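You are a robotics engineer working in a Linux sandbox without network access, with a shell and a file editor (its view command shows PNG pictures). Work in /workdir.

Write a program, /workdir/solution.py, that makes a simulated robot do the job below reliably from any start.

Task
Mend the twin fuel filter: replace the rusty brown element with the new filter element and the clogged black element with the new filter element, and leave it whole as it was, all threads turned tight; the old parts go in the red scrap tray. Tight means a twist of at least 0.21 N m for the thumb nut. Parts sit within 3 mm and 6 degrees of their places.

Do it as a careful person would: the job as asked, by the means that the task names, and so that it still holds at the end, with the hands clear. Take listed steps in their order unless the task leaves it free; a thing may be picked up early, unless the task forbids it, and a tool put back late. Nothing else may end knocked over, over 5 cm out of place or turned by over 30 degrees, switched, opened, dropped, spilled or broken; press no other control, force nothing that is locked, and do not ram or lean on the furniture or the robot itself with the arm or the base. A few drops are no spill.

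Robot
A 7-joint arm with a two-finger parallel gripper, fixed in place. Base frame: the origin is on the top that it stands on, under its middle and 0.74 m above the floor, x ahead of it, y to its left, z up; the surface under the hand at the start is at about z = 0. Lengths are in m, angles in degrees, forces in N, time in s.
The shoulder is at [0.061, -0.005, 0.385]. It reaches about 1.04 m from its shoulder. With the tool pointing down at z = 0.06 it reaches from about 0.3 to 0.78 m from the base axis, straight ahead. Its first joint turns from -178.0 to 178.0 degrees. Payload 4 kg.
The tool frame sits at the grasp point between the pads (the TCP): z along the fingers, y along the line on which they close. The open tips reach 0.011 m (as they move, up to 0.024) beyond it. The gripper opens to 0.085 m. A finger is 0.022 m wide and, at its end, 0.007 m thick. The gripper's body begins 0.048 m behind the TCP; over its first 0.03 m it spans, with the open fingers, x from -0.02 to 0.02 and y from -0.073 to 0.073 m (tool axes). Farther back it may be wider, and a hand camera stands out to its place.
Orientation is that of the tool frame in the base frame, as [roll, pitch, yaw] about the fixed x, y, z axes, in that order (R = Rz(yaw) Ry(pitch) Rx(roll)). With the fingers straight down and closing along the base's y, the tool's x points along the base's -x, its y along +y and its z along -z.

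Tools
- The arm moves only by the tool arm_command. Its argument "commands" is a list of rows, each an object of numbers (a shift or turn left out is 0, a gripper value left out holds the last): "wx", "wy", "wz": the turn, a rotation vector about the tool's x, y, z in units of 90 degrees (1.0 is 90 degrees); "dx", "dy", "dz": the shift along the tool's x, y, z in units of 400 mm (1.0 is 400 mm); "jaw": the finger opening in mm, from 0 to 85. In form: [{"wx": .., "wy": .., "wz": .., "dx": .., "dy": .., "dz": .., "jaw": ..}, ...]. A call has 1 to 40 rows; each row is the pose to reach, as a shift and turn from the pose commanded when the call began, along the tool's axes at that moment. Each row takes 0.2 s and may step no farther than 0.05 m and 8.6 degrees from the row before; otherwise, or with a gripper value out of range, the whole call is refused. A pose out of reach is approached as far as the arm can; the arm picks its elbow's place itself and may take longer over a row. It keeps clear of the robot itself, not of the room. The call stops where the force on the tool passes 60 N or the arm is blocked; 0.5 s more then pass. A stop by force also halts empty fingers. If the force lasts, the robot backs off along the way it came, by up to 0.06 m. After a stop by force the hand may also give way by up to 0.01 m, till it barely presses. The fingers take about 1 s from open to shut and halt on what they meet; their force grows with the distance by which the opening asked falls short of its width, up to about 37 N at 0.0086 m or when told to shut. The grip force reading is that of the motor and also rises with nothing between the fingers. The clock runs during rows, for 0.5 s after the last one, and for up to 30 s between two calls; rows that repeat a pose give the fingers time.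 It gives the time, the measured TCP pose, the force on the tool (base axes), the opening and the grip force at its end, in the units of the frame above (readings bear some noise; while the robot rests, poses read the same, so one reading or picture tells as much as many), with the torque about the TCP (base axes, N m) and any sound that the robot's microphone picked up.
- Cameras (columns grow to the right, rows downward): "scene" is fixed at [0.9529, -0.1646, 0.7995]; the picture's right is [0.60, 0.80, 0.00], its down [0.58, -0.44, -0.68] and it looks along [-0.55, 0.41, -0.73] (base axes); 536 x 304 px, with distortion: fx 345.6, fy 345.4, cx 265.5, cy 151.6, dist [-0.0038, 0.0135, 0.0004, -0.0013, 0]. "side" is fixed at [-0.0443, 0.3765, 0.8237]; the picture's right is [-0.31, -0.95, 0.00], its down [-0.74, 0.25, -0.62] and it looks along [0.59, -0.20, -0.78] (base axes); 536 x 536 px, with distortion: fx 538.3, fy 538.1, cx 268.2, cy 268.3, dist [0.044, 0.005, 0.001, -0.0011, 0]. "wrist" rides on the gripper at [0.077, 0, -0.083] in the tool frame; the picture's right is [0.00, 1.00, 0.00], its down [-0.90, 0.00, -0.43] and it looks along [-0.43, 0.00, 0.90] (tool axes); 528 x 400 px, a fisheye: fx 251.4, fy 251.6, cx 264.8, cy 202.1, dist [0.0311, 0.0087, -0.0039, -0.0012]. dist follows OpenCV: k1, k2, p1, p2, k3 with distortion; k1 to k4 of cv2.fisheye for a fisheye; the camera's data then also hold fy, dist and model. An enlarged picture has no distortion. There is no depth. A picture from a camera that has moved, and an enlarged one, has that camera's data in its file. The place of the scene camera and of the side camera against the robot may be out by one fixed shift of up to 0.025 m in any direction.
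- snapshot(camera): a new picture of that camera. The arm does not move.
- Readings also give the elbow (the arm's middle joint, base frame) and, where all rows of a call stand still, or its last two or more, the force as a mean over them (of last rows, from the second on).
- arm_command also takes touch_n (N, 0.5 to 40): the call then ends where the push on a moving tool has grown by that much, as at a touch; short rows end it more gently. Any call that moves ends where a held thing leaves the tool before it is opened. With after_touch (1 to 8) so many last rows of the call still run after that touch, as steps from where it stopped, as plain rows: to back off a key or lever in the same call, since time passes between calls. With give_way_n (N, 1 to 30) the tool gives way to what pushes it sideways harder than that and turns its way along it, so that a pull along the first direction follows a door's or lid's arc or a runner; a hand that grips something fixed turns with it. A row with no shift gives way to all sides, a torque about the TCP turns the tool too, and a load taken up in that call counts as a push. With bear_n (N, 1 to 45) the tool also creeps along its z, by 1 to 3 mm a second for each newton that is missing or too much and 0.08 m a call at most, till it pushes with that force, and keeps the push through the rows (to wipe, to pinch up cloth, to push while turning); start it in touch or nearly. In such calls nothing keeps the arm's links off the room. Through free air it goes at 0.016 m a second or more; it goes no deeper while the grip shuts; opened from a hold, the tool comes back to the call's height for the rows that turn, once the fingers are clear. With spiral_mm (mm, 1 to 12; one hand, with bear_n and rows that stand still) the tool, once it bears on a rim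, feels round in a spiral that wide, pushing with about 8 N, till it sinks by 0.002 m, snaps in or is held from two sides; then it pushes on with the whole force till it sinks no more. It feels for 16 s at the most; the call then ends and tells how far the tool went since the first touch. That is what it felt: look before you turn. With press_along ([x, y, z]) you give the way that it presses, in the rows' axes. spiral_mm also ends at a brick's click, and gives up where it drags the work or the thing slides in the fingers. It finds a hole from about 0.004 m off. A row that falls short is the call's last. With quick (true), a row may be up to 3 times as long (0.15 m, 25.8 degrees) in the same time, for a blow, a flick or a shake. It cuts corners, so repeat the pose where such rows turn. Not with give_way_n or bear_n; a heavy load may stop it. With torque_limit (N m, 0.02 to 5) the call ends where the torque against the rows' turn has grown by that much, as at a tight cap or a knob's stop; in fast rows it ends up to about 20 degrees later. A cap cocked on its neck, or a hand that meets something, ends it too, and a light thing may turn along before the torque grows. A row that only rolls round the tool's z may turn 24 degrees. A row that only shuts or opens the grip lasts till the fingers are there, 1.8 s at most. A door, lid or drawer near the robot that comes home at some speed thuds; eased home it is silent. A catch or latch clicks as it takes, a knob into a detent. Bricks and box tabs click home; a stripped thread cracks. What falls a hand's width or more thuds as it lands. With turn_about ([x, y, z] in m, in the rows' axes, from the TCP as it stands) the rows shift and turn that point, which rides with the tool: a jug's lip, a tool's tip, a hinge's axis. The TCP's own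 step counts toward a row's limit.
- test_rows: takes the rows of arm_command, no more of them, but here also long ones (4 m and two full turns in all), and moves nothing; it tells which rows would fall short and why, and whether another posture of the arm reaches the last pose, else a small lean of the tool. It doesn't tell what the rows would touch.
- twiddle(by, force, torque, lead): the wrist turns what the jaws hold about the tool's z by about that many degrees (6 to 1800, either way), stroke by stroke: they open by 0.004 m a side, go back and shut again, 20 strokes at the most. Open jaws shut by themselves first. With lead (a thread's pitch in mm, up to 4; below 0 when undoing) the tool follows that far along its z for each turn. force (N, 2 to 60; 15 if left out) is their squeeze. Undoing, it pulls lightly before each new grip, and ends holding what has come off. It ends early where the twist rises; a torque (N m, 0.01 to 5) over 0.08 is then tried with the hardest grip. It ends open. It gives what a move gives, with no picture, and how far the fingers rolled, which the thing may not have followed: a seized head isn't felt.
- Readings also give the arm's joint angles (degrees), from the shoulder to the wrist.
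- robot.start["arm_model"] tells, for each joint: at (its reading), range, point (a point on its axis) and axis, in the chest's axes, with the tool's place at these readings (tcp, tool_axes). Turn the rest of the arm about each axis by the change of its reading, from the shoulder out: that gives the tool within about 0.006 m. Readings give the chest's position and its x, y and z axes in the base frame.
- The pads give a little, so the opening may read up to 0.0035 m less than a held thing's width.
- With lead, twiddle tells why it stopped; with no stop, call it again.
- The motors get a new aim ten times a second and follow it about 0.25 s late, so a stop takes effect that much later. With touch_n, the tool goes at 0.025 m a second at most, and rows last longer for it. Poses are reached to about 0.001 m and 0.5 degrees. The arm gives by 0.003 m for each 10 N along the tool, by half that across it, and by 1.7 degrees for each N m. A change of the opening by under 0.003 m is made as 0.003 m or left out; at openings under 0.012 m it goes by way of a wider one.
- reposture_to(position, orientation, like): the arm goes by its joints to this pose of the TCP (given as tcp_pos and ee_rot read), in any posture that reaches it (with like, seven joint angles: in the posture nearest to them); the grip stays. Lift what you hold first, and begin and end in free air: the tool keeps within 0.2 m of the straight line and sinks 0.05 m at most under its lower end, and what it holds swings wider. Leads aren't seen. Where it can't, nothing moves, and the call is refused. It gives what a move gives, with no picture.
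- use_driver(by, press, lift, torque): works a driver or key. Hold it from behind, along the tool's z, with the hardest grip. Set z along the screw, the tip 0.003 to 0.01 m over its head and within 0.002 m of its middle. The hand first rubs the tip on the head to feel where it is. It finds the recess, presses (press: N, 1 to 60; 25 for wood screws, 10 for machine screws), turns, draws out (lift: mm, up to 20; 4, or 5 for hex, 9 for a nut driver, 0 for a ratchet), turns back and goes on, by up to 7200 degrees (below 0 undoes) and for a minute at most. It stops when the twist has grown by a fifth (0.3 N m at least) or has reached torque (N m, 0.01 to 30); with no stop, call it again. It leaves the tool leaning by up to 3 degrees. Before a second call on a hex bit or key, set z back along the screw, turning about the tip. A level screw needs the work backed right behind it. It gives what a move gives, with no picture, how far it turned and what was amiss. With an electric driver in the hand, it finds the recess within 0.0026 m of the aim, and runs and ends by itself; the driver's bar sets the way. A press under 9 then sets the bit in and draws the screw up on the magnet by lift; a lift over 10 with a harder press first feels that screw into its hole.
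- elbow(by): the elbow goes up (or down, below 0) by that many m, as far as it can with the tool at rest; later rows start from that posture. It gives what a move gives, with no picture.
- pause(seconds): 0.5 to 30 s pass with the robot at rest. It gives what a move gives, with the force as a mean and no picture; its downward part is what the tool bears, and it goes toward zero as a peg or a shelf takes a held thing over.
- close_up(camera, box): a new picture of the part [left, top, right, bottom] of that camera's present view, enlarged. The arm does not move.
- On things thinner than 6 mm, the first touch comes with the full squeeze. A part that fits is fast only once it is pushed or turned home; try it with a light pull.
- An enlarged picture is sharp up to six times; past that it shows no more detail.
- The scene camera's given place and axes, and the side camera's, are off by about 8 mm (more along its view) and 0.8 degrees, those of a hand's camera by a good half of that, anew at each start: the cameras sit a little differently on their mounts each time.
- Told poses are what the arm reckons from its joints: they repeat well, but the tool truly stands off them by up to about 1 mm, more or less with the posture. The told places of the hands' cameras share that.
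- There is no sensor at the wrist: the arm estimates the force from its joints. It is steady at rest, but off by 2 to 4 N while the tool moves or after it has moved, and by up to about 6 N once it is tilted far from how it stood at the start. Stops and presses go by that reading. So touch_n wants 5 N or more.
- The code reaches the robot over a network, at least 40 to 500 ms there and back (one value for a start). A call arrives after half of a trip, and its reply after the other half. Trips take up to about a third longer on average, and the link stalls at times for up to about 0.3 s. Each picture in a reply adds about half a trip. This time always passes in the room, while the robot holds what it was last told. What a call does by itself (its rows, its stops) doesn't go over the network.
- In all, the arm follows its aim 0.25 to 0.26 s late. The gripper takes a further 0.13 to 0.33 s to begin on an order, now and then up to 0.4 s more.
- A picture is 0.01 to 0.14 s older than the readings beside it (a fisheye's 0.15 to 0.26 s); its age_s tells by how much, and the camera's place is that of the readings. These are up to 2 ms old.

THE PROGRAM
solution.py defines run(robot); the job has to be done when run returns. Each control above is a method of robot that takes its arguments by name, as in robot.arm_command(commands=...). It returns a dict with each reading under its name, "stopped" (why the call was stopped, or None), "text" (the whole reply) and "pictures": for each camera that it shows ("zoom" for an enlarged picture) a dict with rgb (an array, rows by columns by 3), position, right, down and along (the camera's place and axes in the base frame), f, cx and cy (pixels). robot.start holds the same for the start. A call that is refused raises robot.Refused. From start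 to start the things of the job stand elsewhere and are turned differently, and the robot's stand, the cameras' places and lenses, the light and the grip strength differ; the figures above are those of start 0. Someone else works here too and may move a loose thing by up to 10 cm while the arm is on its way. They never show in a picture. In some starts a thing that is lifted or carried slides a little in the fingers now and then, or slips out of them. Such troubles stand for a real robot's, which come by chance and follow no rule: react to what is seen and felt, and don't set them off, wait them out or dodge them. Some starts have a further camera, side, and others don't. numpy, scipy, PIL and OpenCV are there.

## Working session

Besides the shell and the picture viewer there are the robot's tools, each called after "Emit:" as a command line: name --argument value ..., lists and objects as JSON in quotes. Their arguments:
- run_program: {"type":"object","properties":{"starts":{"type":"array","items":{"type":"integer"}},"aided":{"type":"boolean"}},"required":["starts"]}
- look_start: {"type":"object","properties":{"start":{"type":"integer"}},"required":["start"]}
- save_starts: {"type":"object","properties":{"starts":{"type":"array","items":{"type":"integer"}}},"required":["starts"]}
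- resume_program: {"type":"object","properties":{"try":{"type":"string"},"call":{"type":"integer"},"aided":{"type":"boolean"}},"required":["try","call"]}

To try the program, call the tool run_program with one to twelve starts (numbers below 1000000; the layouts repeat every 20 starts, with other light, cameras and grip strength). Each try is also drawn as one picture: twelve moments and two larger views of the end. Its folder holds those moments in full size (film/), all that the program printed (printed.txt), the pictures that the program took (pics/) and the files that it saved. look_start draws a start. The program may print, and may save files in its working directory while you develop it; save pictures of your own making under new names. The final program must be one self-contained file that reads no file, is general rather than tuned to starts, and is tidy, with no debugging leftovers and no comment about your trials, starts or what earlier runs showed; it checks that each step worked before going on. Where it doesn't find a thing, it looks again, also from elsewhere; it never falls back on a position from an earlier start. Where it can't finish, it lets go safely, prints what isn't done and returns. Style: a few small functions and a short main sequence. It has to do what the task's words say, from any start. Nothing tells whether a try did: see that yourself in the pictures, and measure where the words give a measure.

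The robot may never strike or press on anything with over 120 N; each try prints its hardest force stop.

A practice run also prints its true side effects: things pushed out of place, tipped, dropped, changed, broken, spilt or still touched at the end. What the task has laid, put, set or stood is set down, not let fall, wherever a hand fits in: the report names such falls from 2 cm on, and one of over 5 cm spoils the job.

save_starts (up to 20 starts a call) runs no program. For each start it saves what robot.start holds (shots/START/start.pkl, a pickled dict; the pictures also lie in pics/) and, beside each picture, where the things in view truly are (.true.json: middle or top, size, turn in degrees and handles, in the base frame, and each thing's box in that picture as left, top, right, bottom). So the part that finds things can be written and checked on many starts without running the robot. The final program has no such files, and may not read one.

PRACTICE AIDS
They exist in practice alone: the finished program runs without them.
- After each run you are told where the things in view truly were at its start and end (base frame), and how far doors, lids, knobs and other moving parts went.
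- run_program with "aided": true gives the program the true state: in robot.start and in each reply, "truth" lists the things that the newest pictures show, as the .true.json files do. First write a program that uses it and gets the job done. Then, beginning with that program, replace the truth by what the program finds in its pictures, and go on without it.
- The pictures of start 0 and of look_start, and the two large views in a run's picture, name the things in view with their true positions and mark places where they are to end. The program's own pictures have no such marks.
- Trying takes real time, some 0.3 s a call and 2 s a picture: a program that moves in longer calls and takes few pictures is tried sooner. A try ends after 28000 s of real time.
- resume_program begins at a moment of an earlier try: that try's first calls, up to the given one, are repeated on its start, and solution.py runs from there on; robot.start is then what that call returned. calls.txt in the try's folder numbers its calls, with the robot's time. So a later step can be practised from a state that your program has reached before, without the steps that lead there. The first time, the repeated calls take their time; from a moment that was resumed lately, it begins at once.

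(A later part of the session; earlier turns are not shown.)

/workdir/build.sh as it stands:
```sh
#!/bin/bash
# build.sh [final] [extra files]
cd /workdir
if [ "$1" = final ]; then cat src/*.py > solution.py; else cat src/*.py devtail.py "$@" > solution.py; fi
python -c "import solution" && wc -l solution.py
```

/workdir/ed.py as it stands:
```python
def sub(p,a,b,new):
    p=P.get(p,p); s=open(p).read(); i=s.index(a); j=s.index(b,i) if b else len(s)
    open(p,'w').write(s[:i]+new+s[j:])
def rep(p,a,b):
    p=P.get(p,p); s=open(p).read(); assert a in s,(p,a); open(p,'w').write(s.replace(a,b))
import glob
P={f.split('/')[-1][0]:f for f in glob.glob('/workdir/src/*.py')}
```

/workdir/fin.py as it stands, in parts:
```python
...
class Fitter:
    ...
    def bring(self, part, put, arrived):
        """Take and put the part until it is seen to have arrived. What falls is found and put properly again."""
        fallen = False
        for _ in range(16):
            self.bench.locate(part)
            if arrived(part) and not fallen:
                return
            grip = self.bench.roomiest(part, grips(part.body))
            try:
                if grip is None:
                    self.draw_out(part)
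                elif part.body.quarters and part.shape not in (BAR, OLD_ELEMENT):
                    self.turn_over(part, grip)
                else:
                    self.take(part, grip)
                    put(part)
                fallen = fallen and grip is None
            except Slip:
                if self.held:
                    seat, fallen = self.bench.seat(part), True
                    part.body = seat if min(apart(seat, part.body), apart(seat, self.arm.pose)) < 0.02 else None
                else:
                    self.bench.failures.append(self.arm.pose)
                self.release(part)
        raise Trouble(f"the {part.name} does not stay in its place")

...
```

Emit:
run_program --starts '[200,201,202,203,204,205,206,207,208,209,210,211]' --aided false

```text
start 200: the program ran to its end; ended at 1146 s after 558 calls; force stops 0; side effects: none; picture: runs/028_start200/film.png
truly, at the start (base frame, m): clamp bar middle [0.48, 0.205, 0.155], turned 0.0 degrees; new filter element middle [0.386, 0.374, 0.042], turned -61.0 degrees; filter bowl middle [0.434, 0.205, 0.134], turned 0.0 degrees; new filter element middle [0.218, 0.285, 0.043], turned -56.0 degrees; filter bowl middle [0.526, 0.205, 0.134], turned 0.0 degrees; thumb nut middle [0.434, 0.205, 0.167], turned 0.0 degrees; thumb nut middle [0.526, 0.205, 0.167], turned 0.0 degrees; rusty brown element middle [0.434, 0.205, 0.094], turned 0.0 degrees; clogged black element middle [0.526, 0.205, 0.094], turned 0.0 degrees; scrap top [0.725, 0.28, 0.016], turned 0.0 degrees; leaflet middle [0.438, 0.554, 0.133], turned 5.0 degrees; twin filter head middle [0.48, 0.205, 0.095], turned 0.0 degrees; filter board middle [0.48, 0.245, 0.007], turned 0.0 degrees
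truly, at the end (base frame, m): clamp bar middle [0.479, 0.206, 0.155], turned 0.0 degrees; new filter element middle [0.433, 0.206, 0.094], turned 44.0 degrees; filter bowl middle [0.434, 0.206, 0.133], turned 0.0 degrees; new filter element middle [0.525, 0.205, 0.094], turned -120.0 degrees; filter bowl middle [0.525, 0.205, 0.133], turned -1.0 degrees; thumb nut middle [0.434, 0.206, 0.167], turned 56.0 degrees; thumb nut middle [0.526, 0.205, 0.167], turned 103.0 degrees; rusty brown element middle [0.67, 0.301, 0.046], turned 76.0 degrees; clogged black element middle [0.723, 0.26, 0.046], turned -15.0 degrees; scrap top [0.725, 0.28, 0.016], turned 0.0 degrees; red scrap tray middle [0.725, 0.28, 0.026], turned 0.0 degrees; twin filter head middle [0.48, 0.206, 0.095], turned 0.0 degrees; filter board middle [0.48, 0.245, 0.007], turned 0.0 degrees

start 201: the program ran to its end; ended at 992 s after 534 calls; force stops 0; side effects: none; picture: runs/028_start201/film.png
truly, at the start (base frame, m): clamp bar middle [0.48, 0.205, 0.155], turned 0.0 degrees; new filter element middle [0.222, 0.25, 0.044], turned 70.0 degrees; filter bowl middle [0.434, 0.205, 0.134], turned 0.0 degrees; new filter element middle [0.225, 0.377, 0.042], turned -89.0 degrees; filter bowl middle [0.526, 0.205, 0.134], turned 0.0 degrees; thumb nut middle [0.434, 0.205, 0.167], turned 0.0 degrees; thumb nut middle [0.526, 0.205, 0.167], turned 0.0 degrees; rusty brown element middle [0.434, 0.205, 0.094], turned 0.0 degrees; clogged black element middle [0.526, 0.205, 0.094], turned 0.0 degrees; scrap top [0.725, 0.28, 0.016], turned 0.0 degrees; leaflet middle [0.489, 0.519, 0.133], turned -2.0 degrees; twin filter head middle [0.48, 0.205, 0.095], turned 0.0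 degrees; filter board middle [0.48, 0.245, 0.007], turned 0.0 degrees
truly, at the end (base frame, m): clamp bar middle [0.48, 0.206, 0.155], turned 0.0 degrees; new filter element middle [0.527, 0.206, 0.094], turned -50.0 degrees; filter bowl middle [0.436, 0.206, 0.133], turned -1.0 degrees; new filter element middle [0.435, 0.205, 0.094], turned -122.0 degrees; filter bowl middle [0.527, 0.206, 0.133], turned 3.0 degrees; thumb nut middle [0.435, 0.205, 0.167], turned 65.0 degrees; thumb nut middle [0.527, 0.205, 0.167], turned 126.0 degrees; rusty brown element middle [0.673, 0.3, 0.046], turned 76.0 degrees; clogged black element middle [0.726, 0.26, 0.046], turned -15.0 degrees; scrap top [0.725, 0.28, 0.016], turned 0.0 degrees; red scrap tray middle [0.725, 0.28, 0.026], turned 0.0 degrees; twin filter head middle [0.481, 0.205, 0.095], turned 0.0 degrees; filter board middle [0.48, 0.245, 0.007], turned 0.0 degrees; leaflet middle [0.489, 0.519, 0.133], turned -2.0 degrees

start 202: the program ran to its end; ended at 1075 s after 497 calls; force stops 0; side effects: none; picture: runs/028_start202/film.png
truly, at the start (base frame, m): clamp bar middle [0.484, -0.124, 0.155], turned -45.0 degrees; new filter element middle [0.315, 0.18, 0.042], turned 132.0 degrees; filter bowl middle [0.452, -0.091, 0.134], turned -45.0 degrees; new filter element middle [0.449, 0.108, 0.042], turned -57.0 degrees; filter bowl middle [0.517, -0.156, 0.134], turned -45.0 degrees; thumb nut middle [0.452, -0.091, 0.167], turned -45.0 degrees; thumb nut middle [0.517, -0.156, 0.167], turned -45.0 degrees; rusty brown element middle [0.452, -0.091, 0.094], turned -45.0 degrees; clogged black element middle [0.517, -0.156, 0.094], turned -45.0 degrees; scrap top [0.711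, -0.244, 0.016], turned -45.0 degrees
truly, at the end (base frame, m): clamp bar middle [0.484, -0.124, 0.155], turned -45.0 degrees; new filter element middle [0.453, -0.091, 0.094], turned 147.0 degrees; filter bowl middle [0.452, -0.091, 0.133], turned -46.0 degrees; new filter element middle [0.517, -0.157, 0.094], turned -118.0 degrees; filter bowl middle [0.518, -0.157, 0.133], turned -46.0 degrees; thumb nut middle [0.453, -0.092, 0.167], turned 25.0 degrees; thumb nut middle [0.517, -0.157, 0.167], turned 61.0 degrees; rusty brown element middle [0.688, -0.192, 0.046], turned 30.0 degrees; clogged black element middle [0.695, -0.256, 0.046], turned 15.0 degrees; scrap top [0.711, -0.244, 0.016], turned -45.0 degrees; red scrap tray middle [0.711, -0.244, 0.026], turned -45.0 degrees; twin filter head middle [0.485, -0.124, 0.095], turned -45.0 degrees; filter board middle [0.513, -0.096, 0.007], turned -45.0 degrees

start 203: the program ran to its end; ended at 1008 s after 507 calls; force stops 0; side effects: none; picture: runs/028_start203/film.png
truly, at the start (base frame, m): clamp bar middle [0.43, 0.255, 0.155], turned 0.0 degrees; new filter element middle [0.196, 0.341, 0.043], turned -38.0 degrees; filter bowl middle [0.384, 0.255, 0.134], turned 0.0 degrees; new filter element middle [0.361, 0.445, 0.038], turned -153.0 degrees; filter bowl middle [0.476, 0.255, 0.134], turned 0.0 degrees; thumb nut middle [0.384, 0.255, 0.167], turned 0.0 degrees; thumb nut middle [0.476, 0.255, 0.167], turned 0.0 degrees; rusty brown element middle [0.384, 0.255, 0.094], turned 0.0 degrees; clogged black element middle [0.476, 0.255, 0.094], turned 0.0 degrees; scrap top [0.675, 0.33, 0.016], turned 0.0 degrees
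truly, at the end (base frame, m): clamp bar middle [0.43, 0.255, 0.155], turned -1.0 degrees; new filter element middle [0.477, 0.255, 0.094], turned -157.0 degrees; filter bowl middle [0.385, 0.256, 0.133], turned -1.0 degrees; new filter element middle [0.385, 0.256, 0.094], turned 7.0 degrees; filter bowl middle [0.477, 0.256, 0.133], turned -1.0 degrees; thumb nut middle [0.385, 0.255, 0.167], turned 31.0 degrees; thumb nut middle [0.477, 0.255, 0.167], turned 45.0 degrees; rusty brown element middle [0.621, 0.351, 0.046], turned 91.0 degrees; clogged black element middle [0.675, 0.31, 0.046], turned -44.0 degrees; scrap top [0.675, 0.33, 0.016], turned 0.0 degrees; red scrap tray middle [0.675, 0.33, 0.026], turned 0.0 degrees; twin filter head middle [0.431, 0.255, 0.095], turned 0.0 degrees; filter board middle [0.43, 0.295, 0.007], turned 0.0 degrees

start 204: the program ran to its end; ended at 1171 s after 589 calls; force stops 0; side effects: none; picture: runs/028_start204/film.png
truly, at the start (base frame, m): clamp bar middle [0.43, 0.205, 0.155], turned 0.0 degrees; new filter element middle [0.268, 0.349, 0.042], turned 135.0 degrees; filter bowl middle [0.384, 0.205, 0.134], turned 0.0 degrees; new filter element middle [0.25, 0.25, 0.044], turned 176.0 degrees; filter bowl middle [0.476, 0.205, 0.134], turned 0.0 degrees; thumb nut middle [0.384, 0.205, 0.167], turned 0.0 degrees; thumb nut middle [0.476, 0.205, 0.167], turned 0.0 degrees; rusty brown element middle [0.384, 0.205, 0.094], turned 0.0 degrees; clogged black element middle [0.476, 0.205, 0.094], turned 0.0 degrees; scrap top [0.675, 0.28, 0.016], turned 0.0 degrees; leaflet middle [0.448, 0.543, 0.133], turned -9.0 degrees; twin filter head middle [0.43, 0.205, 0.095], turned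 0.0 degrees; filter board middle [0.43, 0.245, 0.007], turned 0.0 degrees
truly, at the end (base frame, m): clamp bar middle [0.429, 0.204, 0.155], turned 0.0 degrees; new filter element middle [0.476, 0.204, 0.094], turned 78.0 degrees; filter bowl middle [0.383, 0.204, 0.133], turned 2.0 degrees; new filter element middle [0.384, 0.204, 0.094], turned -164.0 degrees; filter bowl middle [0.476, 0.204, 0.133], turned 0.0 degrees; thumb nut middle [0.384, 0.205, 0.167], turned 47.0 degrees; thumb nut middle [0.476, 0.204, 0.167], turned 69.0 degrees; rusty brown element middle [0.621, 0.302, 0.046], turned 75.0 degrees; clogged black element middle [0.674, 0.259, 0.046], turned -45.0 degrees; scrap top [0.675, 0.28, 0.016], turned 0.0 degrees; red scrap tray middle [0.675, 0.28, 0.026], turned 0.0 degrees; twin filter head middle [0.43, 0.204, 0.095], turned 0.0 degrees; filter board middle [0.43, 0.245, 0.007], turned 0.0 degrees; leaflet middle [0.448, 0.543, 0.133], turned -9.0 degrees

start 205: the program ran to its end; ended at 1060 s after 511 calls; force stops 0; side effects: none; picture: runs/028_start205/film.png
truly, at the start (base frame, m): clamp bar middle [0.484, -0.124, 0.155], turned -45.0 degrees; new filter element middle [0.491, 0.108, 0.042], turned 171.0 degrees; filter bowl middle [0.452, -0.091, 0.134], turned -45.0 degrees; new filter element middle [0.552, -0.017, 0.042], turned 88.0 degrees; filter bowl middle [0.517, -0.156, 0.134], turned -45.0 degrees; thumb nut middle [0.452, -0.091, 0.167], turned -45.0 degrees; thumb nut middle [0.517, -0.156, 0.167], turned -45.0 degrees; rusty brown element middle [0.452, -0.091, 0.094], turned -45.0 degrees; clogged black element middle [0.517, -0.156, 0.094], turned -45.0 degrees; scrap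 top [0.711, -0.244, 0.016], turned -45.0 degrees; twin filter head middle [0.484, -0.124, 0.095], turned -45.0 degrees; filter board middle [0.513, -0.096, 0.007], turned -45.0 degrees; leaflet middle [0.744, 0.112, 0.133], turned -45.0 degrees
truly, at the end (base frame, m): clamp bar middle [0.484, -0.122, 0.155], turned -45.0 degrees; new filter element middle [0.517, -0.155, 0.094], turned 171.0 degrees; filter bowl middle [0.452, -0.089, 0.133], turned -45.0 degrees; new filter element middle [0.452, -0.09, 0.094], turned -167.0 degrees; filter bowl middle [0.517, -0.155, 0.133], turned -46.0 degrees; thumb nut middle [0.452, -0.09, 0.167], turned 9.0 degrees; thumb nut middle [0.517, -0.156, 0.167], turned 17.0 degrees; rusty brown element middle [0.688, -0.19, 0.046], turned 30.0 degrees; clogged black element middle [0.698, -0.252, 0.046], turned 15.0 degrees; scrap top [0.712, -0.242, 0.016], turned -45.0 degrees; red scrap tray middle [0.712, -0.242, 0.026], turned -45.0 degrees; twin filter head middle [0.485, -0.123, 0.095], turned -45.0 degrees; filter board middle [0.513, -0.095, 0.007], turned -45.0 degrees; leaflet middle [0.744, 0.112, 0.133], turned -45.0 degrees

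start 206: the program ran to its end; ended at 981 s after 505 calls; force stops 0; side effects: none; picture: runs/028_start206/film.png
truly, at the start (base frame, m): clamp bar middle [0.48, 0.205, 0.155], turned 0.0 degrees; new filter element middle [0.243, 0.246, 0.044], turned -80.0 degrees; filter bowl middle [0.434, 0.205, 0.134], turned 0.0 degrees; new filter element middle [0.327, 0.258, 0.044], turned 100.0 degrees; filter bowl middle [0.526, 0.205, 0.134], turned 0.0 degrees; thumb nut middle [0.434, 0.205, 0.167], turned 0.0 degrees; thumb nut middle [0.526, 0.205, 0.167], turned 0.0 degrees; rusty brown element middle [0.434, 0.205, 0.094], turned 0.0 degrees; clogged black element middle [0.526, 0.205, 0.094], turned 0.0 degrees; scrap top [0.725, 0.28, 0.016], turned 0.0 degrees; twin filter head middle [0.48, 0.205, 0.095], turned 0.0 degrees
truly, at the end (base frame, m): clamp bar middle [0.48, 0.207, 0.155], turned -1.0 degrees; new filter element middle [0.525, 0.206, 0.094], turned 160.0 degrees; filter bowl middle [0.433, 0.207, 0.133], turned -1.0 degrees; new filter element middle [0.433, 0.207, 0.094], turned 130.0 degrees; filter bowl middle [0.526, 0.207, 0.133], turned -1.0 degrees; thumb nut middle [0.433, 0.207, 0.167], turned 44.0 degrees; thumb nut middle [0.525, 0.206, 0.167], turned 63.0 degrees; rusty brown element middle [0.672, 0.301, 0.046], turned 75.0 degrees; clogged black element middle [0.724, 0.261, 0.046], turned -15.0 degrees; scrap top [0.725, 0.281, 0.016], turned 0.0 degrees; red scrap tray middle [0.725, 0.281, 0.026], turned 0.0 degrees; twin filter head middle [0.479, 0.207, 0.095], turned 0.0 degrees; filter board middle [0.48, 0.246, 0.007], turned 0.0 degrees; leaflet middle [0.506, 0.547, 0.133], turned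 2.0 degrees

start 207: the program ran to its end; ended at 1067 s after 503 calls; force stops 0; side effects: none; picture: runs/028_start207/film.png
truly, at the start (base frame, m): clamp bar middle [0.38, 0.255, 0.155], turned 0.0 degrees; new filter element middle [0.272, 0.408, 0.042], turned 10.0 degrees; filter bowl middle [0.334, 0.255, 0.134], turned 0.0 degrees; new filter element middle [0.146, 0.299, 0.044], turned 37.0 degrees; filter bowl middle [0.426, 0.255, 0.134], turned 0.0 degrees; thumb nut middle [0.334, 0.255, 0.167], turned 0.0 degrees; thumb nut middle [0.426, 0.255, 0.167], turned 0.0 degrees; rusty brown element middle [0.334, 0.255, 0.094], turned 0.0 degrees; clogged black element middle [0.426, 0.255, 0.094], turned 0.0 degrees; scrap top [0.625, 0.33, 0.016], turned 0.0 degrees
truly, at the end (base frame, m): clamp bar middle [0.381, 0.257, 0.155], turned -1.0 degrees; new filter element middle [0.335, 0.257, 0.094], turned 70.0 degrees; filter bowl middle [0.334, 0.257, 0.133], turned -1.0 degrees; new filter element middle [0.426, 0.256, 0.094], turned 51.0 degrees; filter bowl middle [0.426, 0.256, 0.133], turned -1.0 degrees; thumb nut middle [0.334, 0.256, 0.167], turned 57.0 degrees; thumb nut middle [0.426, 0.256, 0.167], turned 77.0 degrees; rusty brown element middle [0.57, 0.354, 0.046], turned 76.0 degrees; clogged black element middle [0.622, 0.311, 0.046], turned 57.0 degrees; scrap top [0.625, 0.334, 0.016], turned 0.0 degrees; red scrap tray middle [0.625, 0.334, 0.026], turned 0.0 degrees; leaflet middle [0.483, 0.581, 0.133], turned 6.0 degrees; twin filter head middle [0.38, 0.256, 0.095], turned 0.0 degrees; filter board middle [0.38, 0.295, 0.007], turned 0.0 degrees

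start 208: the program ran to its end; ended at 1068 s after 546 calls; force stops 0; side effects: none; picture: runs/028_start208/film.png
truly, at the start (base frame, m): clamp bar middle [0.484, -0.124, 0.155], turned -45.0 degrees; new filter element middle [0.33, 0.035, 0.044], turned -52.0 degrees; filter bowl middle [0.452, -0.091, 0.134], turned -45.0 degrees; new filter element middle [0.377, 0.252, 0.038], turned 146.0 degrees; filter bowl middle [0.517, -0.156, 0.134], turned -45.0 degrees; thumb nut middle [0.452, -0.091, 0.167], turned -45.0 degrees; thumb nut middle [0.517, -0.156, 0.167], turned -45.0 degrees; rusty brown element middle [0.452, -0.091, 0.094], turned -45.0 degrees; clogged black element middle [0.517, -0.156, 0.094], turned -45.0 degrees; scrap top [0.711, -0.244, 0.016], turned -45.0 degrees; twin filter head middle [0.484, -0.124, 0.095], turned -45.0 degrees; filter board middle [0.513, -0.096, 0.007], turned -45.0 degrees
truly, at the end (base frame, m): clamp bar middle [0.484, -0.125, 0.155], turned -45.0 degrees; new filter element middle [0.451, -0.092, 0.094], turned -37.0 degrees; filter bowl middle [0.45, -0.092, 0.133], turned -45.0 degrees; new filter element middle [0.516, -0.157, 0.094], turned -178.0 degrees; filter bowl middle [0.516, -0.157, 0.133], turned -45.0 degrees; thumb nut middle [0.451, -0.092, 0.167], turned 4.0 degrees; thumb nut middle [0.516, -0.157, 0.167], turned 24.0 degrees; rusty brown element middle [0.689, -0.192, 0.046], turned 30.0 degrees; clogged black element middle [0.696, -0.257, 0.046], turned -76.0 degrees; scrap top [0.71, -0.244, 0.016], turned -45.0 degrees; red scrap tray middle [0.71, -0.244, 0.026], turned -45.0 degrees; leaflet middle [0.768, 0.013, 0.133], turned -45.0 degrees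; twin filter head middle [0.484, -0.125, 0.095], turned -45.0 degrees; filter board middle [0.512, -0.096, 0.007], turned -45.0 degrees

start 209: the program ran to its end; ended at 1180 s after 515 calls; force stops 0; side effects: none; picture: runs/028_start209/film.png
truly, at the start (base frame, m): clamp bar middle [0.48, 0.205, 0.155], turned 0.0 degrees; new filter element middle [0.538, 0.309, 0.042], turned 154.0 degrees; filter bowl middle [0.434, 0.205, 0.134], turned 0.0 degrees; new filter element middle [0.269, 0.231, 0.044], turned 39.0 degrees; filter bowl middle [0.526, 0.205, 0.134], turned 0.0 degrees; thumb nut middle [0.434, 0.205, 0.167], turned 0.0 degrees; thumb nut middle [0.526, 0.205, 0.167], turned 0.0 degrees; rusty brown element middle [0.434, 0.205, 0.094], turned 0.0 degrees; clogged black element middle [0.526, 0.205, 0.094], turned 0.0 degrees; scrap top [0.725, 0.28, 0.016], turned 0.0 degrees; twin filter head middle [0.48, 0.205, 0.095], turned 0.0 degrees; filter board middle [0.48, 0.245, 0.007], turned 0.0 degrees
truly, at the end (base frame, m): clamp bar middle [0.481, 0.204, 0.155], turned 0.0 degrees; new filter element middle [0.527, 0.204, 0.094], turned 94.0 degrees; filter bowl middle [0.435, 0.204, 0.133], turned 0.0 degrees; new filter element middle [0.435, 0.204, 0.094], turned 68.0 degrees; filter bowl middle [0.527, 0.203, 0.133], turned 0.0 degrees; thumb nut middle [0.435, 0.204, 0.167], turned 55.0 degrees; thumb nut middle [0.527, 0.204, 0.167], turned 72.0 degrees; rusty brown element middle [0.672, 0.299, 0.046], turned 75.0 degrees; clogged black element middle [0.724, 0.258, 0.046], turned -15.0 degrees; scrap top [0.725, 0.28, 0.016], turned 0.0 degrees; red scrap tray middle [0.725, 0.28, 0.026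], turned 0.0 degrees; twin filter head middle [0.481, 0.204, 0.095], turned 0.0 degrees; filter board middle [0.48, 0.245, 0.007], turned 0.0 degrees

start 210: the program ran to its end; ended at 984 s after 525 calls; force stops 0; side effects: none; picture: runs/028_start210/film.png
truly, at the start (base frame, m): clamp bar middle [0.48, 0.255, 0.155], turned 0.0 degrees; new filter element middle [0.487, 0.348, 0.042], turned 180.0 degrees; filter bowl middle [0.434, 0.255, 0.134], turned 0.0 degrees; new filter element middle [0.223, 0.428, 0.042], turned -170.0 degrees; filter bowl middle [0.526, 0.255, 0.134], turned 0.0 degrees; thumb nut middle [0.434, 0.255, 0.167], turned 0.0 degrees; thumb nut middle [0.526, 0.255, 0.167], turned 0.0 degrees; rusty brown element middle [0.434, 0.255, 0.094], turned 0.0 degrees; clogged black element middle [0.526, 0.255, 0.094], turned 0.0 degrees; scrap top [0.725, 0.33, 0.016], turned 0.0 degrees
truly, at the end (base frame, m): clamp bar middle [0.481, 0.255, 0.155], turned 0.0 degrees; new filter element middle [0.527, 0.255, 0.094], turned 151.0 degrees; filter bowl middle [0.434, 0.256, 0.133], turned -4.0 degrees; new filter element middle [0.435, 0.256, 0.094], turned -156.0 degrees; filter bowl middle [0.527, 0.255, 0.133], turned -1.0 degrees; thumb nut middle [0.435, 0.255, 0.167], turned 65.0 degrees; thumb nut middle [0.527, 0.255, 0.167], turned 74.0 degrees; rusty brown element middle [0.671, 0.351, 0.046], turned 75.0 degrees; clogged black element middle [0.724, 0.311, 0.046], turned -119.0 degrees; scrap top [0.725, 0.33, 0.016], turned 0.0 degrees; red scrap tray middle [0.725, 0.33, 0.026], turned 0.0 degrees; twin filter head middle [0.481, 0.255, 0.095], turned 0.0 degrees; leaflet middle [0.596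, 0.575, 0.133], turned -6.0 degrees; filter board middle [0.48, 0.295, 0.007], turned 0.0 degrees

start 211: the program ran to its end; ended at 951 s after 500 calls; force stops 0; side effects: none; picture: runs/028_start211/film.png
truly, at the start (base frame, m): clamp bar middle [0.48, 0.255, 0.155], turned 0.0 degrees; new filter element middle [0.225, 0.281, 0.044], turned 148.0 degrees; filter bowl middle [0.434, 0.255, 0.134], turned 0.0 degrees; new filter element middle [0.439, 0.385, 0.042], turned -70.0 degrees; filter bowl middle [0.526, 0.255, 0.134], turned 0.0 degrees; thumb nut middle [0.434, 0.255, 0.167], turned 0.0 degrees; thumb nut middle [0.526, 0.255, 0.167], turned 0.0 degrees; rusty brown element middle [0.434, 0.255, 0.094], turned 0.0 degrees; clogged black element middle [0.526, 0.255, 0.094], turned 0.0 degrees; scrap top [0.725, 0.33, 0.016], turned 0.0 degrees
truly, at the end (base frame, m): clamp bar middle [0.479, 0.255, 0.155], turned 0.0 degrees; new filter element middle [0.526, 0.255, 0.094], turned 28.0 degrees; filter bowl middle [0.433, 0.255, 0.133], turned 0.0 degrees; new filter element middle [0.434, 0.255, 0.094], turned -116.0 degrees; filter bowl middle [0.526, 0.255, 0.133], turned -1.0 degrees; thumb nut middle [0.434, 0.255, 0.167], turned 74.0 degrees; thumb nut middle [0.526, 0.255, 0.167], turned 107.0 degrees; rusty brown element middle [0.723, 0.33, 0.046], turned 75.0 degrees; clogged black element middle [0.669, 0.306, 0.046], turned -59.0 degrees; scrap top [0.725, 0.33, 0.016], turned 0.0 degrees; red scrap tray middle [0.725, 0.33, 0.026], turned 0.0 degrees; twin filter head middle [0.48, 0.255, 0.095], turned 0.0 degrees; filter board middle [0.48, 0.295, 0.007], turned 0.0 degrees
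```

View /workdir/runs/028_start204/film.png

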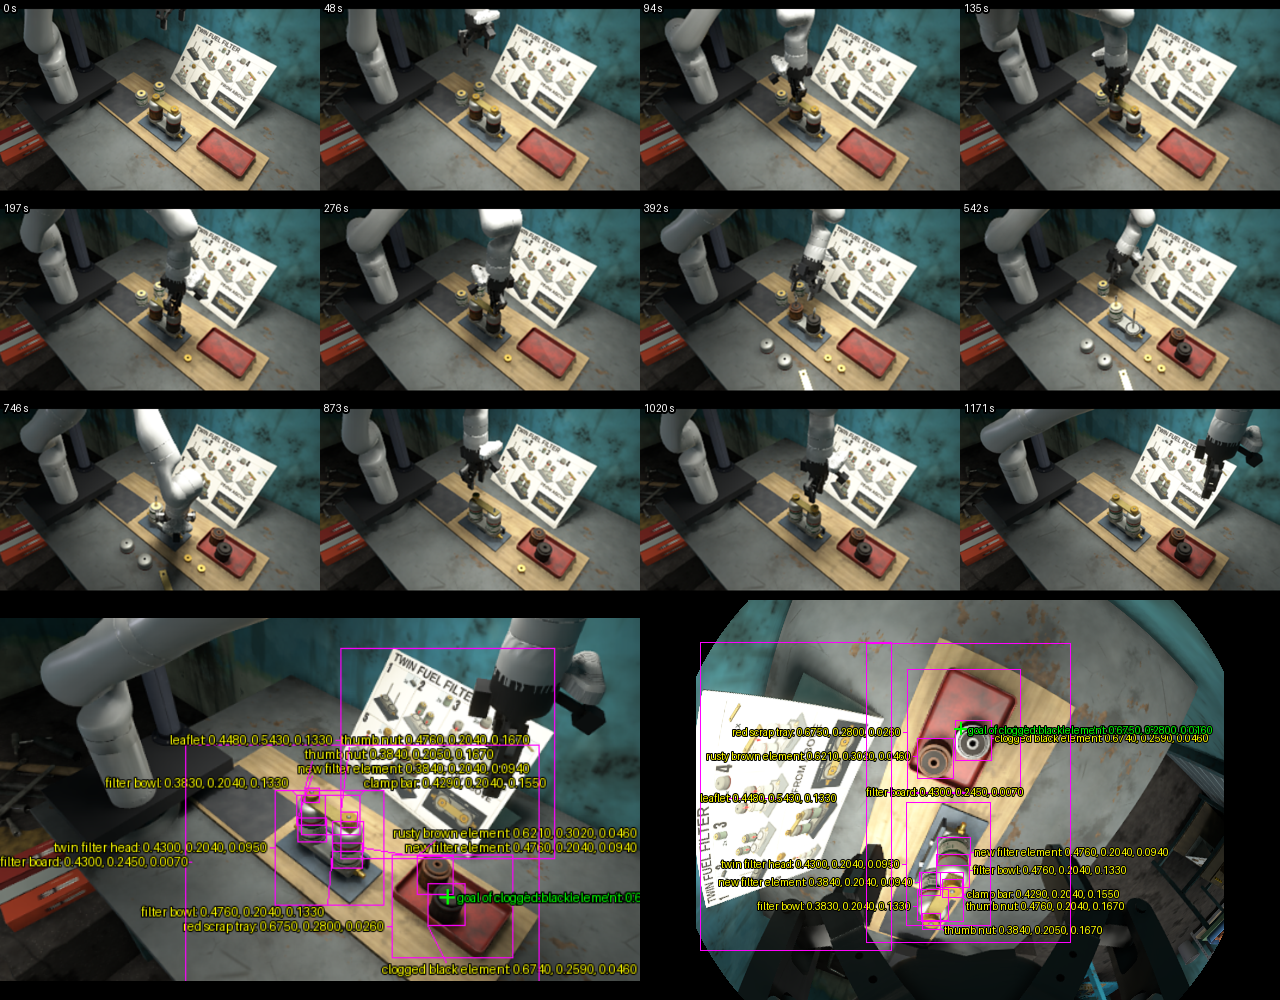

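```bash
cd /workdir; ls runs/028_start204; wc -c runs/028_*/printed.txt; head -5 runs/028_start204/calls.txt | cut -c1-300; tail -40 runs/028_start204/calls.txt | cut -c1-250
```

```text
calls.txt
film
film.png
pics
printed.txt
solution.py
0 runs/028_start200/printed.txt
0 runs/028_start201/printed.txt
0 runs/028_start202/printed.txt
0 runs/028_start203/printed.txt
0 runs/028_start204/printed.txt
0 runs/028_start205/printed.txt
0 runs/028_start206/printed.txt
0 runs/028_start207/printed.txt
0 runs/028_start208/printed.txt
0 runs/028_start209/printed.txt
0 runs/028_start210/printed.txt
0 runs/028_start211/printed.txt
0 total
1 0.1 s snapshot
2 8.9 s reposture_to
3 11.9 s reposture_to
4 14.9 s reposture_to
5 17.5 s arm_command
549 1123.1 s arm_command
550 1123.9 s arm_command
551 1124.8 s arm_command
552 1126.2 s arm_command
553 1127.0 s arm_command
554 1127.8 s arm_command
555 1128.7 s arm_command
556 1129.5 s arm_command
557 1130.3 s arm_command
558 1131.1 s arm_command
559 1132.0 s arm_command
560 1132.8 s arm_command
561 1133.6 s arm_command
562 1134.4 s arm_command
563 1135.3 s arm_command
564 1136.1 s arm_command
565 1136.9 s arm_command
566 1137.7 s arm_command
567 1138.6 s arm_command
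568 1139.5 s arm_command
569 1141.1 s arm_command
570 1141.9 s arm_command
571 1142.7 s arm_command
572 1145.5 s arm_command
573 1146.5 s arm_command
574 1146.7 s close_up
575 1150.4 s arm_command
576 1150.5 s close_up
577 1153.7 s arm_command
578 1153.8 s close_up
579 1157.7 s arm_command
580 1157.9 s close_up
581 1158.3 s close_up
582 1162.8 s arm_command
583 1162.9 s close_up
584 1167.2 s arm_command
585 1167.3 s close_up
586 1167.8 s close_up
587 1170.1 s arm_command
588 1171.1 s arm_command
```

```bash
cd /workdir && ls runs/028_start204/pics | wc -l; ls runs/028_start204/pics | head -6; ls runs/028_start204/pics | tail -3; cat runs/028_start204/pics/$(ls runs/028_start204/pics | grep json | tail -1); for d in runs/028_*; do echo $d $(grep -c close_up $d/calls.txt) $(wc -l < $d/calls.txt); done; cat mont.py | head -30
```

```text
240
000_scene.json
000_scene.png
000_side.json
000_side.png
000_wrist.json
000_wrist.png
642_zoom.png
643_zoom.json
643_zoom.png
{"position": [0.7506, 0.3148, 0.3831], "right": [0.4127, -0.9109, 0.004], "down": [-0.8251, -0.372, 0.4254], "along": [-0.3861, -0.1788, -0.9049], "f": 1447.5, "cx": 432.8, "cy": 392.2, "age_s": 0.17}runs/028_start200 112 558
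runs/028_start201 104 534
runs/028_start202 97 497
runs/028_start203 97 507
runs/028_start204 116 588
runs/028_start205 99 511
runs/028_start206 97 505
runs/028_start207 97 503
runs/028_start208 97 546
runs/028_start209 102 515
runs/028_start210 97 525
runs/028_start211 101 500
import sys,cv2,numpy as np
def mont(files,out,cols=3,H=500):
    ims=[]
    for f in files:
        im=cv2.imread(f) if isinstance(f,str) else f
        s=H/im.shape[0]; im=cv2.resize(im,(int(im.shape[1]*s),H),interpolation=cv2.INTER_CUBIC if s>1 else cv2.INTER_AREA)
        if isinstance(f,str): cv2.putText(im,'/'.join(f.split('/')[-3::2])[:-4],(3,14),0,0.45,(0,255,255),1)
        ims.append(im)
    rows=[np.hstack(ims[i:i+cols]) for i in range(0,len(ims),cols)]
    W=max(r.shape[1] for r in rows)
    cv2.imwrite(out,np.vstack([np.pad(r,((0,0),(0,W-r.shape[1]),(0,0))) for r in rows]))
if __name__=='__main__':
    mont(sys.argv[4:],sys.argv[1],int(sys.argv[2]),int(sys.argv[3]))
```

```bash
cd /workdir && cat > /tmp/e.py <<'EOF'
from ed import *
rep('f','''                if self.held:
                    seat, fallen = self.bench.seat(part), True
''','''                if self.held:
                    print(f"The {part.name} slipped from the fingers and has to be picked up again")
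                    seat, fallen = self.bench.seat(part), True
''')
EOF
PYTHONPATH=/workdir python /tmp/e.py && ./build.sh final && cp solution.py solution_029.py && cp solution.py fin.py && diff solution_028.py solution.py
```

```text
1404 solution.py
1265a1266
>                     print(f"The {part.name} slipped from the fingers and has to be picked up again")
```

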